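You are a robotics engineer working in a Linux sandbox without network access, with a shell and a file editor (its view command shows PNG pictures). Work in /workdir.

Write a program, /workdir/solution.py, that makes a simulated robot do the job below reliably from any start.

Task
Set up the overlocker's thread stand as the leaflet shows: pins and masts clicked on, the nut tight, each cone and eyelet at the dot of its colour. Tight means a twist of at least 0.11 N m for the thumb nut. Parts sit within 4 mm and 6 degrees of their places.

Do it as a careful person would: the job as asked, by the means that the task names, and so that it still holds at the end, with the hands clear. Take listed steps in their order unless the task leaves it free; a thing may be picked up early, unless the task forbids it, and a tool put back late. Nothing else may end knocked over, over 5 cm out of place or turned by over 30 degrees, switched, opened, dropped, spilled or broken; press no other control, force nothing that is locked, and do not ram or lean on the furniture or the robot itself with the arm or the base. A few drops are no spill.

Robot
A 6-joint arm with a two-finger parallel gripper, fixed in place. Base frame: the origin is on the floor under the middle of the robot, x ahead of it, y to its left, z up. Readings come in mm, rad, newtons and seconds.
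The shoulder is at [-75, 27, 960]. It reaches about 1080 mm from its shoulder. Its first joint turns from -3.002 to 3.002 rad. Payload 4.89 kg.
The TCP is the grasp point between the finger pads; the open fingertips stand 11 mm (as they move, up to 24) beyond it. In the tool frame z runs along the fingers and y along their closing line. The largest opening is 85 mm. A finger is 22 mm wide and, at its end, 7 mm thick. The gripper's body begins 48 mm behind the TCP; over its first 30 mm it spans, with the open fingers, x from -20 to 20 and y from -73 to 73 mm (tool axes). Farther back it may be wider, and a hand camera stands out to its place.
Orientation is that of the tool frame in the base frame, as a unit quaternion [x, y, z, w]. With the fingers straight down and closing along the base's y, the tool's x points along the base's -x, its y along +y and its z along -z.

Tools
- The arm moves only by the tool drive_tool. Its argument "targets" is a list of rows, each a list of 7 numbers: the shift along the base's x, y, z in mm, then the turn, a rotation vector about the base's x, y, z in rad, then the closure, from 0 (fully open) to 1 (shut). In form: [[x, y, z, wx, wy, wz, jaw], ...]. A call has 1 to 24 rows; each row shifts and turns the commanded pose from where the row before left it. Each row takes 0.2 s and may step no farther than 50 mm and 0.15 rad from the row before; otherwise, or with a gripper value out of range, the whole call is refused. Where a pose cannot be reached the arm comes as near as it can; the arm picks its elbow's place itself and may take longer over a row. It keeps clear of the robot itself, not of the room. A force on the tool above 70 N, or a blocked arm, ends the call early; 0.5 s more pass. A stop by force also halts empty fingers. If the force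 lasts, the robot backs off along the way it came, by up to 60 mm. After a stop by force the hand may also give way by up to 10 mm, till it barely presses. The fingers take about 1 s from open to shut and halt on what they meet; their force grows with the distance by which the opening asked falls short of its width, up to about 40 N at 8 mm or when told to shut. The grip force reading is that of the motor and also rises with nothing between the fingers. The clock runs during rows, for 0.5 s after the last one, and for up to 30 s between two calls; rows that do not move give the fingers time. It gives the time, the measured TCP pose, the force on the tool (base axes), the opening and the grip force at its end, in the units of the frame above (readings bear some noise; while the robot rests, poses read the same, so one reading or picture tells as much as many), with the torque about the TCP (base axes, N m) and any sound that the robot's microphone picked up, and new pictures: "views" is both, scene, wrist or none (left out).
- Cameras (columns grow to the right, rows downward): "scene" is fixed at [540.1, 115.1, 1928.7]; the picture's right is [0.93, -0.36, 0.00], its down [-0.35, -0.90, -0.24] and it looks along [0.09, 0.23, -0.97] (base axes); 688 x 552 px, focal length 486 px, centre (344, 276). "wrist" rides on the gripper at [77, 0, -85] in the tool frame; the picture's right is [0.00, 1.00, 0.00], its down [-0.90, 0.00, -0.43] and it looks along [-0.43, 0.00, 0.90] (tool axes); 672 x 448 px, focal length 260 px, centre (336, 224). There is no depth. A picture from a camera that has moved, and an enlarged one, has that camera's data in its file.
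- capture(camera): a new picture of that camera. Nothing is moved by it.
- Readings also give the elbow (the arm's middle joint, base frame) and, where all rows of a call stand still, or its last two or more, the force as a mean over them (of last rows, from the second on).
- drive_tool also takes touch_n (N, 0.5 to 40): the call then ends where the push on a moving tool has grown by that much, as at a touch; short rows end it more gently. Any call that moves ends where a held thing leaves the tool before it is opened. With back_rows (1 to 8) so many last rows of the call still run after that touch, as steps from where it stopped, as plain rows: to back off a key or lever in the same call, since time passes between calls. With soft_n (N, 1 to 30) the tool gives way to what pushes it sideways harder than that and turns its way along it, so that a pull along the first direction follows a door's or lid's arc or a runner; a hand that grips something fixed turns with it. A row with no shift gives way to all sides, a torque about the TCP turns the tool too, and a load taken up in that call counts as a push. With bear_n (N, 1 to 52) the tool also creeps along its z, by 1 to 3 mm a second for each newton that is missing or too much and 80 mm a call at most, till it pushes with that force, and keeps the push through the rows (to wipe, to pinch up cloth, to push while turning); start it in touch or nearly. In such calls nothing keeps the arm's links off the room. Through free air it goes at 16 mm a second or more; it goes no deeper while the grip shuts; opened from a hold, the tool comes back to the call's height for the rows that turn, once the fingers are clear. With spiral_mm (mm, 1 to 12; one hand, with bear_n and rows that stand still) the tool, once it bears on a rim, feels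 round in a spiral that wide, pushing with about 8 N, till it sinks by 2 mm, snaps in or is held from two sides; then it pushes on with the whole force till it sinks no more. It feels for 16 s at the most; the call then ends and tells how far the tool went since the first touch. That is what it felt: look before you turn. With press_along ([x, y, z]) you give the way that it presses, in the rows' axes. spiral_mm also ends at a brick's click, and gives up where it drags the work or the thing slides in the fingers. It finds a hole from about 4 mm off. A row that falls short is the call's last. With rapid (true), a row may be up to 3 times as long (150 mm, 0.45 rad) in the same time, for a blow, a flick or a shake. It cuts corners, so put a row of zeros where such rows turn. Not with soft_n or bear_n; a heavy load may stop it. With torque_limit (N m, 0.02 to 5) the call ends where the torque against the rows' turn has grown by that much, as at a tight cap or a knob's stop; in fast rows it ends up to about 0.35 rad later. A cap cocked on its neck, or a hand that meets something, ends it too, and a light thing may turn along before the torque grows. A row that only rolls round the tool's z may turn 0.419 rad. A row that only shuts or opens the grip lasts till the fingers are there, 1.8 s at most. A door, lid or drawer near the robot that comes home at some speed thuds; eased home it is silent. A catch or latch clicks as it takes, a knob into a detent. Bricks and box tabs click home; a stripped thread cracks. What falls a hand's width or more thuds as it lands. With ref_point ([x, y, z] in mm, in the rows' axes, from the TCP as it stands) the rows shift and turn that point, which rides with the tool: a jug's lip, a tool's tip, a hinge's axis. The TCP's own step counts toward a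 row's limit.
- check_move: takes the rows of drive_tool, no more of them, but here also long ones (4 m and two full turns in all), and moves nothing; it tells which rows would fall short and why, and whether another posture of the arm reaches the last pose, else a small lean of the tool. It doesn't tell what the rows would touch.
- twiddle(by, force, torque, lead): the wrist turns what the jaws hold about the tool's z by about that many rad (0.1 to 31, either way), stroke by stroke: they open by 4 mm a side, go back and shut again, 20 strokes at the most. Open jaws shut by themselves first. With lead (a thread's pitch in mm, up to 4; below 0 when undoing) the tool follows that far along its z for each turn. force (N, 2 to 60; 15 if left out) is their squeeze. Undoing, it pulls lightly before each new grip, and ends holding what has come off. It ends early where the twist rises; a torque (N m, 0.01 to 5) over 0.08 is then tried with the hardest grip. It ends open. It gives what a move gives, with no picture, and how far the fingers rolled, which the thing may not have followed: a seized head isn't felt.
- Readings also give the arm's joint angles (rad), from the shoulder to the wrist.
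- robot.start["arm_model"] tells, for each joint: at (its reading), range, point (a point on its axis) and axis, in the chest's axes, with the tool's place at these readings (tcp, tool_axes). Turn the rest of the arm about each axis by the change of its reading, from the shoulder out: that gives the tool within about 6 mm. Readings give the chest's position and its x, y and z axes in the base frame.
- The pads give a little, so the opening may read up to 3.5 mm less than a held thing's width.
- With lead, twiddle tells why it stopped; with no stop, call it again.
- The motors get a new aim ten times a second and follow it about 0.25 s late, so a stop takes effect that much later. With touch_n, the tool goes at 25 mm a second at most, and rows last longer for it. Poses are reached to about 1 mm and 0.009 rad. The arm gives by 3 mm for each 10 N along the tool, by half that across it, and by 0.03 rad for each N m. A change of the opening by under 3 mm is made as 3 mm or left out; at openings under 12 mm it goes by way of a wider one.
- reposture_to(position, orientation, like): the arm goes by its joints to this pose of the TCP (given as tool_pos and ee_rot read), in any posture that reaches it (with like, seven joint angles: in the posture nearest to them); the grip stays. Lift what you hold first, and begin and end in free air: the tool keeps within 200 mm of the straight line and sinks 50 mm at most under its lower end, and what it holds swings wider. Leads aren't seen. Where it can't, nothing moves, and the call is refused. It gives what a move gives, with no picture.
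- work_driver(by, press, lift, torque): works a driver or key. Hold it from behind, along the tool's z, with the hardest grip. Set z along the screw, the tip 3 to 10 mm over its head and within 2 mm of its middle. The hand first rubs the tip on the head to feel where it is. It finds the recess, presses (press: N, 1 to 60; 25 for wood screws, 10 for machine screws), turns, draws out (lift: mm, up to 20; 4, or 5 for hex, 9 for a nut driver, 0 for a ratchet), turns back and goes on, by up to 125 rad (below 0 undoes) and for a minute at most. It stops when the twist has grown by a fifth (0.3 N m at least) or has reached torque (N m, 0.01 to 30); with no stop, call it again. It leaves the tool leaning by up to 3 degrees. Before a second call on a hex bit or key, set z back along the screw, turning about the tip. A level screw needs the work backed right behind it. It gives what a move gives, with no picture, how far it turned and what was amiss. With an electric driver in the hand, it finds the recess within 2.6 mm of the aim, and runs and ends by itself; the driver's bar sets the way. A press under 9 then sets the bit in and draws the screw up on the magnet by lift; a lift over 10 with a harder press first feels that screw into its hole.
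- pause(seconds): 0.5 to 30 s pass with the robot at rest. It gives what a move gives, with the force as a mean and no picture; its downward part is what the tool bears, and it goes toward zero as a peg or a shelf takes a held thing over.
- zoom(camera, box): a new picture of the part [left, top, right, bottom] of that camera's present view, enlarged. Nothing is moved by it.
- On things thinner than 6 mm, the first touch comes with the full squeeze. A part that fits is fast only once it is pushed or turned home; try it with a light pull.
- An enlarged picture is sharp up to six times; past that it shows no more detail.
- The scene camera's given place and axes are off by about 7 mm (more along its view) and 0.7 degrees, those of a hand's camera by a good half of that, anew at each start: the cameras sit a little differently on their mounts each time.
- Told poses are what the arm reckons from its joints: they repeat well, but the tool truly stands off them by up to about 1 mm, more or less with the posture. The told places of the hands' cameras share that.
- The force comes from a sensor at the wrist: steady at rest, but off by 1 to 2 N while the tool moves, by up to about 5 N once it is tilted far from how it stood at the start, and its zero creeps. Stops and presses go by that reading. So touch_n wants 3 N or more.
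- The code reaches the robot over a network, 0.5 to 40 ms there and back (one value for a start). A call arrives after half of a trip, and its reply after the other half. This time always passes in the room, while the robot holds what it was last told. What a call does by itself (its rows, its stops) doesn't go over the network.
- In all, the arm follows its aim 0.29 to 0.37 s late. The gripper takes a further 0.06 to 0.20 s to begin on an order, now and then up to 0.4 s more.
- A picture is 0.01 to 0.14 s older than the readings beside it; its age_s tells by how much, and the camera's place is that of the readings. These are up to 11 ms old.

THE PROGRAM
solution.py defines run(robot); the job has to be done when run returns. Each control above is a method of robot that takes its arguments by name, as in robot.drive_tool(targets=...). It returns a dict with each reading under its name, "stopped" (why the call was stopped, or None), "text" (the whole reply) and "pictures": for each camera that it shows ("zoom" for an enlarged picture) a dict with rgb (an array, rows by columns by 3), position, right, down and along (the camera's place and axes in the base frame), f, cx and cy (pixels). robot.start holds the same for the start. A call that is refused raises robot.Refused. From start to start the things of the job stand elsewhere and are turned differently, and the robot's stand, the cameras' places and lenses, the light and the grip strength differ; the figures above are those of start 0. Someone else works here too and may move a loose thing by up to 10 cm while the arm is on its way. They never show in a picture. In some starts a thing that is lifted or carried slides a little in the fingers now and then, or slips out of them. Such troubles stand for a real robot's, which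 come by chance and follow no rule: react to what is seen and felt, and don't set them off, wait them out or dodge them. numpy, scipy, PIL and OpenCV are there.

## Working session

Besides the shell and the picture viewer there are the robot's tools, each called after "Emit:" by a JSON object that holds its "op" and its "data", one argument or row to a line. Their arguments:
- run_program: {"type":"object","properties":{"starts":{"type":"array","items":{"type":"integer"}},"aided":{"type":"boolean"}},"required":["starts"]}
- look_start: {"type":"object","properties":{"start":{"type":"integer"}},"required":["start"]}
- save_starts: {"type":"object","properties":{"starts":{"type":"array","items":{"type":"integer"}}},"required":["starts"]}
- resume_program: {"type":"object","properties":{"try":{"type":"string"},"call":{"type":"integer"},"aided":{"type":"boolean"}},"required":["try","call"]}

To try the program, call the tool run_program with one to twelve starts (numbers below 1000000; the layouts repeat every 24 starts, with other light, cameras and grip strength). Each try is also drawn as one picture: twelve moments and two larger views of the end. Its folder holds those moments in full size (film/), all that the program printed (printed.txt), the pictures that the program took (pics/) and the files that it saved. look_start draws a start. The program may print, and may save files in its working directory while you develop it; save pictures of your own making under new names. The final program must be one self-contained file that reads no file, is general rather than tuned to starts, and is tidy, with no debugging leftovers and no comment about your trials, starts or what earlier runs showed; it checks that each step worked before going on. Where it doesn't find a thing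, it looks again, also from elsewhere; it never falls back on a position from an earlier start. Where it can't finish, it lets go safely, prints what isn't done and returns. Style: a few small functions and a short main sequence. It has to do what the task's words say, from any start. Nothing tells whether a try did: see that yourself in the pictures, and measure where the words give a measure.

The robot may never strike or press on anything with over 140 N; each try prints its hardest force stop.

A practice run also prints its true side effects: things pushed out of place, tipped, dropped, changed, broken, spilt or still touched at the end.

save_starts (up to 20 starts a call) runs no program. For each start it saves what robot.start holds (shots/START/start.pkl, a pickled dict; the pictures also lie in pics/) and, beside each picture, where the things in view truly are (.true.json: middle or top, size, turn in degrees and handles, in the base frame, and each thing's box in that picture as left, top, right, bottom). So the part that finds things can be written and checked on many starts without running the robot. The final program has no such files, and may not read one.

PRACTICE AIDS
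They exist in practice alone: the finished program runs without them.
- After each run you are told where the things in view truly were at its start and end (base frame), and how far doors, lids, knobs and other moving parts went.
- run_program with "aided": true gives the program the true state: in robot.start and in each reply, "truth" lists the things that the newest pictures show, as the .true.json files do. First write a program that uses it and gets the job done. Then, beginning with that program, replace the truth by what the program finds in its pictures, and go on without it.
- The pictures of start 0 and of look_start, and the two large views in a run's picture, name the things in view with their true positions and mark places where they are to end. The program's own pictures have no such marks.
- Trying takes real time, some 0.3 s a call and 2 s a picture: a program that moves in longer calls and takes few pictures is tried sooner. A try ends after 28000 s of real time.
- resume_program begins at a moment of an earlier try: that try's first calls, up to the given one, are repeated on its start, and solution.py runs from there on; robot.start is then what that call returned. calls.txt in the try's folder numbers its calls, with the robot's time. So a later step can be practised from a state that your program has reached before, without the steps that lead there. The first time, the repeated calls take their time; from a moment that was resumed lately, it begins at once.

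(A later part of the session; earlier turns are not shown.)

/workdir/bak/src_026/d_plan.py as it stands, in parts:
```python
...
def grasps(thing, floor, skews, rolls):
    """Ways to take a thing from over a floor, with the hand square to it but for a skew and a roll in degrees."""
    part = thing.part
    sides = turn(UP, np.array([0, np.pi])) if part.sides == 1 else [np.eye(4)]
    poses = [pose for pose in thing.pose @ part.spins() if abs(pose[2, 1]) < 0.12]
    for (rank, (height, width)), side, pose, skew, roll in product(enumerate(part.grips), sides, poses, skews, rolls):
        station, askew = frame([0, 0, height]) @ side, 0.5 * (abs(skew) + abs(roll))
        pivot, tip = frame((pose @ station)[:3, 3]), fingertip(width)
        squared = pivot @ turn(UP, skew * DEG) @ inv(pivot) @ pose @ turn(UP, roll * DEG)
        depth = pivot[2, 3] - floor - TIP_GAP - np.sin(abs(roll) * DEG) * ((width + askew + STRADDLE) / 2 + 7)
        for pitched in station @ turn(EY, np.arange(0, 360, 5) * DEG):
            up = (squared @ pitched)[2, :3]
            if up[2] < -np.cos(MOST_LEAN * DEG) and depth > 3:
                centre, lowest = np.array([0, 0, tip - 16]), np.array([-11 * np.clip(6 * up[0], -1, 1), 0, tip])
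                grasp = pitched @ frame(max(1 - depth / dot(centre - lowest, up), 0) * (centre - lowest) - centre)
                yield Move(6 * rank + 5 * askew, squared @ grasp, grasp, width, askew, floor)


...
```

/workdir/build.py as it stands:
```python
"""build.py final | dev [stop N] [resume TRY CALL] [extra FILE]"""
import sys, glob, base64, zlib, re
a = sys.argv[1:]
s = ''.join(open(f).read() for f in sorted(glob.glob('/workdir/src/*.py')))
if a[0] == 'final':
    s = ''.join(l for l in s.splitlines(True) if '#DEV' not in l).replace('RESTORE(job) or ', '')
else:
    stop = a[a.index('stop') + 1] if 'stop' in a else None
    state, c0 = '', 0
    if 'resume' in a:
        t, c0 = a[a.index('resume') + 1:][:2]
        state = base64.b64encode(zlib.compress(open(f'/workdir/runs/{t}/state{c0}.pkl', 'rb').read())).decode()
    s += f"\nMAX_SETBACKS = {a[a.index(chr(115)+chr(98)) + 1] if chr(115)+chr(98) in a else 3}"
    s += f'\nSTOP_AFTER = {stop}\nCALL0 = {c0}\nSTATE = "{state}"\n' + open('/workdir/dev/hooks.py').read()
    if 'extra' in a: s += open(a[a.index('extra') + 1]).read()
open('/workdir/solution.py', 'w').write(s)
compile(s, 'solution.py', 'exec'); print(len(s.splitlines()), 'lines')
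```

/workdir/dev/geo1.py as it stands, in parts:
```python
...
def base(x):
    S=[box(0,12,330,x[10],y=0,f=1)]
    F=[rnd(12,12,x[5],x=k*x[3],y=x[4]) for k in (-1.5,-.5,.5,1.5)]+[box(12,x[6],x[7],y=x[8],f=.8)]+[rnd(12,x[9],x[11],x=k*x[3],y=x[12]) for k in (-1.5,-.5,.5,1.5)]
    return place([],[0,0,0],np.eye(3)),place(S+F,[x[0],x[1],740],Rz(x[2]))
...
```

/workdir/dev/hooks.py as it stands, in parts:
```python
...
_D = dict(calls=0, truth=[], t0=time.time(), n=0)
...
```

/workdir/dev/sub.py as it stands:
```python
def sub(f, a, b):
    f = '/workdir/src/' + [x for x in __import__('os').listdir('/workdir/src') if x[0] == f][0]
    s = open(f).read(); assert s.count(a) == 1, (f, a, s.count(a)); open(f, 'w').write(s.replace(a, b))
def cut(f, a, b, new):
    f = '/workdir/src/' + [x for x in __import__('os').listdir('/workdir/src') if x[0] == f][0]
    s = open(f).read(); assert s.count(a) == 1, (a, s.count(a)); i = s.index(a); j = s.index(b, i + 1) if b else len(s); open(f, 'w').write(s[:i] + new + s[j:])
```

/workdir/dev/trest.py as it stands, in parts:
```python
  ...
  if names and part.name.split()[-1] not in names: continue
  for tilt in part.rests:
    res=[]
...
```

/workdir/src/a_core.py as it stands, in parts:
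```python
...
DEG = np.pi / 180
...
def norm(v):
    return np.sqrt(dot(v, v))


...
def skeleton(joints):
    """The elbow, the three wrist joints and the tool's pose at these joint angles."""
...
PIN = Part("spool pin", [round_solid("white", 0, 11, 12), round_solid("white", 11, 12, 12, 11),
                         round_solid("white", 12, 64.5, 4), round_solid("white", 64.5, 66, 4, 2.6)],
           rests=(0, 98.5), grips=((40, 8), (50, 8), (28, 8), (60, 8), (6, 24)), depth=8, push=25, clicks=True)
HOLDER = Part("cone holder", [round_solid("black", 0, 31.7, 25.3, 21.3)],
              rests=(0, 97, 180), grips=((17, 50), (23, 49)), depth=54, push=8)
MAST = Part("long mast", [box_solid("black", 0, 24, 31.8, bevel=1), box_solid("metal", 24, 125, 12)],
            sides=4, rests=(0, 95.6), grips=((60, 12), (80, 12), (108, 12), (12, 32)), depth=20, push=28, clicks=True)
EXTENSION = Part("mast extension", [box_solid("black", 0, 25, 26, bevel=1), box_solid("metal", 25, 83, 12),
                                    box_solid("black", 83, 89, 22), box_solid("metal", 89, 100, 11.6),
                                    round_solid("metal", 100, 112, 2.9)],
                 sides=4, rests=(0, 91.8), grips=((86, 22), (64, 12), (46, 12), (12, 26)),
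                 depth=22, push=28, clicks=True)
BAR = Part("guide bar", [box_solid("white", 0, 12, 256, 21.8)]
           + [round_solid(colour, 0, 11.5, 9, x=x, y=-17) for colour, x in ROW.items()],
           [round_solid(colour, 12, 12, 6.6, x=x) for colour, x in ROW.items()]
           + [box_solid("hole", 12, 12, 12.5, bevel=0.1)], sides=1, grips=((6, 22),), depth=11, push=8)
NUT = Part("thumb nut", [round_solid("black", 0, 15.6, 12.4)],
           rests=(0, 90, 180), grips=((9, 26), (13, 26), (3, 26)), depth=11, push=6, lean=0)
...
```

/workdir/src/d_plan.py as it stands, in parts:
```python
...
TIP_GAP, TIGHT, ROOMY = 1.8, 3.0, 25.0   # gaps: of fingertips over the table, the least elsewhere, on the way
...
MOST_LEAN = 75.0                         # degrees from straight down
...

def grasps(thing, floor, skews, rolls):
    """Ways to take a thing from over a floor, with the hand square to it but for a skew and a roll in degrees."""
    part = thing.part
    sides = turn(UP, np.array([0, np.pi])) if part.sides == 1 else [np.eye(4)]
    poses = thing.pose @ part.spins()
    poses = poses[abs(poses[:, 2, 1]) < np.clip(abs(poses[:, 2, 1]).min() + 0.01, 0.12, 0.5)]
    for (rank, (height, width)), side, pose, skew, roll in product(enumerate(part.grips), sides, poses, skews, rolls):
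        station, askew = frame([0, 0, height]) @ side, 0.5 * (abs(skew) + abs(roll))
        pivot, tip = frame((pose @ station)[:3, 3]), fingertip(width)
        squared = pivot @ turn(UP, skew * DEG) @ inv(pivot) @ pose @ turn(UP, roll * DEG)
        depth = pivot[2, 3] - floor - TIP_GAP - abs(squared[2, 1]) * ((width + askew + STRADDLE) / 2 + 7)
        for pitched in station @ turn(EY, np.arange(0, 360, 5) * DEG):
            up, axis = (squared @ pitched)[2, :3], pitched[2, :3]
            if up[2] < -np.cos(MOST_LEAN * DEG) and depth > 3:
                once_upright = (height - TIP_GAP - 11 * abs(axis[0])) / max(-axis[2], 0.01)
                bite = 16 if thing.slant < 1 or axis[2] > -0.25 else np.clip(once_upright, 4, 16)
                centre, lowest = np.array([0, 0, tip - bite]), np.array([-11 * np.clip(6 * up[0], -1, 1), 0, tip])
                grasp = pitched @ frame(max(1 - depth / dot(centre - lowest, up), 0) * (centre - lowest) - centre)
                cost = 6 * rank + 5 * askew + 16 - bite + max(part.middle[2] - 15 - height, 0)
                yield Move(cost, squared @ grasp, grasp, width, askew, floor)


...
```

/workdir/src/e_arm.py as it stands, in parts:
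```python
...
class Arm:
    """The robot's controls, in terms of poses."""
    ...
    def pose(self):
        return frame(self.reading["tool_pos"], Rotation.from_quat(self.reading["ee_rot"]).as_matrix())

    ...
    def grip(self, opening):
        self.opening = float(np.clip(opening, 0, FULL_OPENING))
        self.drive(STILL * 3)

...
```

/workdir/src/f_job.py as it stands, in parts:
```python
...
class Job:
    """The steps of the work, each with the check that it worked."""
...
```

```bash
cd /workdir && cat > /tmp/e10.py <<'EOF'
exec(open('/workdir/dev/sub.py').read())
cut('d','''            up, axis = (squared @ pitched)[2, :3], pitched[2, :3]''','''                centre, lowest =''','''            up = (squared @ pitched)[2, :3]
            if up[2] < -np.cos(MOST_LEAN * DEG) and depth > 3:
                bite = deepest_bite(thing, height, width, pitched[2, :3])
''')
sub('d','''def grasps(thing''','''def deepest_bite(thing, height, width, axis):
    """How far the fingertips may reach past a grip, so that they stay off the table once the thing is turned up."""
    above, down, across = (height, -axis[2], axis[0]) if thing.slant < 150 else (width / 2, abs(axis[0]), axis[2])
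    return 16 if thing.slant < 1 or down < 0.25 else np.clip((above - TIP_GAP - 11 * abs(across)) / down, 4, 16)


def grasps(thing''')
EOF
python3 /tmp/e10.py; cat > /tmp/t7.py <<'EOF'
s=open('/workdir/dev/trest.py').read().replace("for tilt in part.rests:","for tilt in part.rests[-1:]:")
exec(s)
EOF
(timeout 500 python3 /tmp/t7.py 1 nut 2>&1 | cut -c1-200) & (timeout 500 python3 /tmp/t7.py 2 holder | cut -c1-200); wait
```

```text
cone holder 180 ok:LUS(12s) ok:LUS(10s) ok:LUS(12s) ok:LUS(16s) ok:LUS(10s) ok:LUS(20s)
thumb nut 180 ok:LUS(16s) ok:LUS(12s) ok:LUS(14s) ok:LUS(18s) ok:LUS(19s) ok:LUS(17s)
```

```bash
cd /workdir && cat > dev/inject.py <<'EOF'

# ---- practice only: let go of parts on the way to their seats
REAL_CAP = 4200
_approach, _follow, _checkpoint = Job.approach, Arm.follow, CHECKPOINT
def approach(self, seat, hover):
    rng = _D.setdefault('rng', np.random.default_rng(int(abs(self.room.base.pose[0, 3]) * 1000)))
    if seat not in _D.setdefault('dropped', []):
        _D['dropped'].append(seat)
        if rng.random() < {PIN: .2, HOLDER: .17, MAST: .4, EXTENSION: .4, BAR: .45, NUT: .5}.get(seat.part, .35): _D['drop'] = rng.uniform(.03, .9)
    return _approach(self, seat, hover)
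def follow(self, path, strides):
    share = _D.pop('drop', None)
    if share is None: return _follow(self, path, strides)
    p = skeleton(path)[-1][:, :3, 3]; gone = np.cumsum(norm(np.diff(p, axis=0)))
    n = max(int((gone < share * gone[-1]).sum()), 2)
    _follow(self, path[:n], strides[:n])
    self.grip(self.width + 10); self.grip(0)
    print(f"   INJECTED drop at share {share:.2f} at {self.pose[:3, 3]}")
    _follow(self, path[n - 1:], strides[n - 1:])
Job.approach, Arm.follow = approach, follow
def CHECKPOINT(job):
    _checkpoint(job)
    if time.time() - _D['t0'] > REAL_CAP: raise SystemExit
EOF
python3 build.py dev sb 25 extra dev/inject.py; df -h /workdir | tail -1; du -sh runs
```

```text
2089 lines
/dev/vda        252G  5.0G   77G   7% /
3.6G	runs
```

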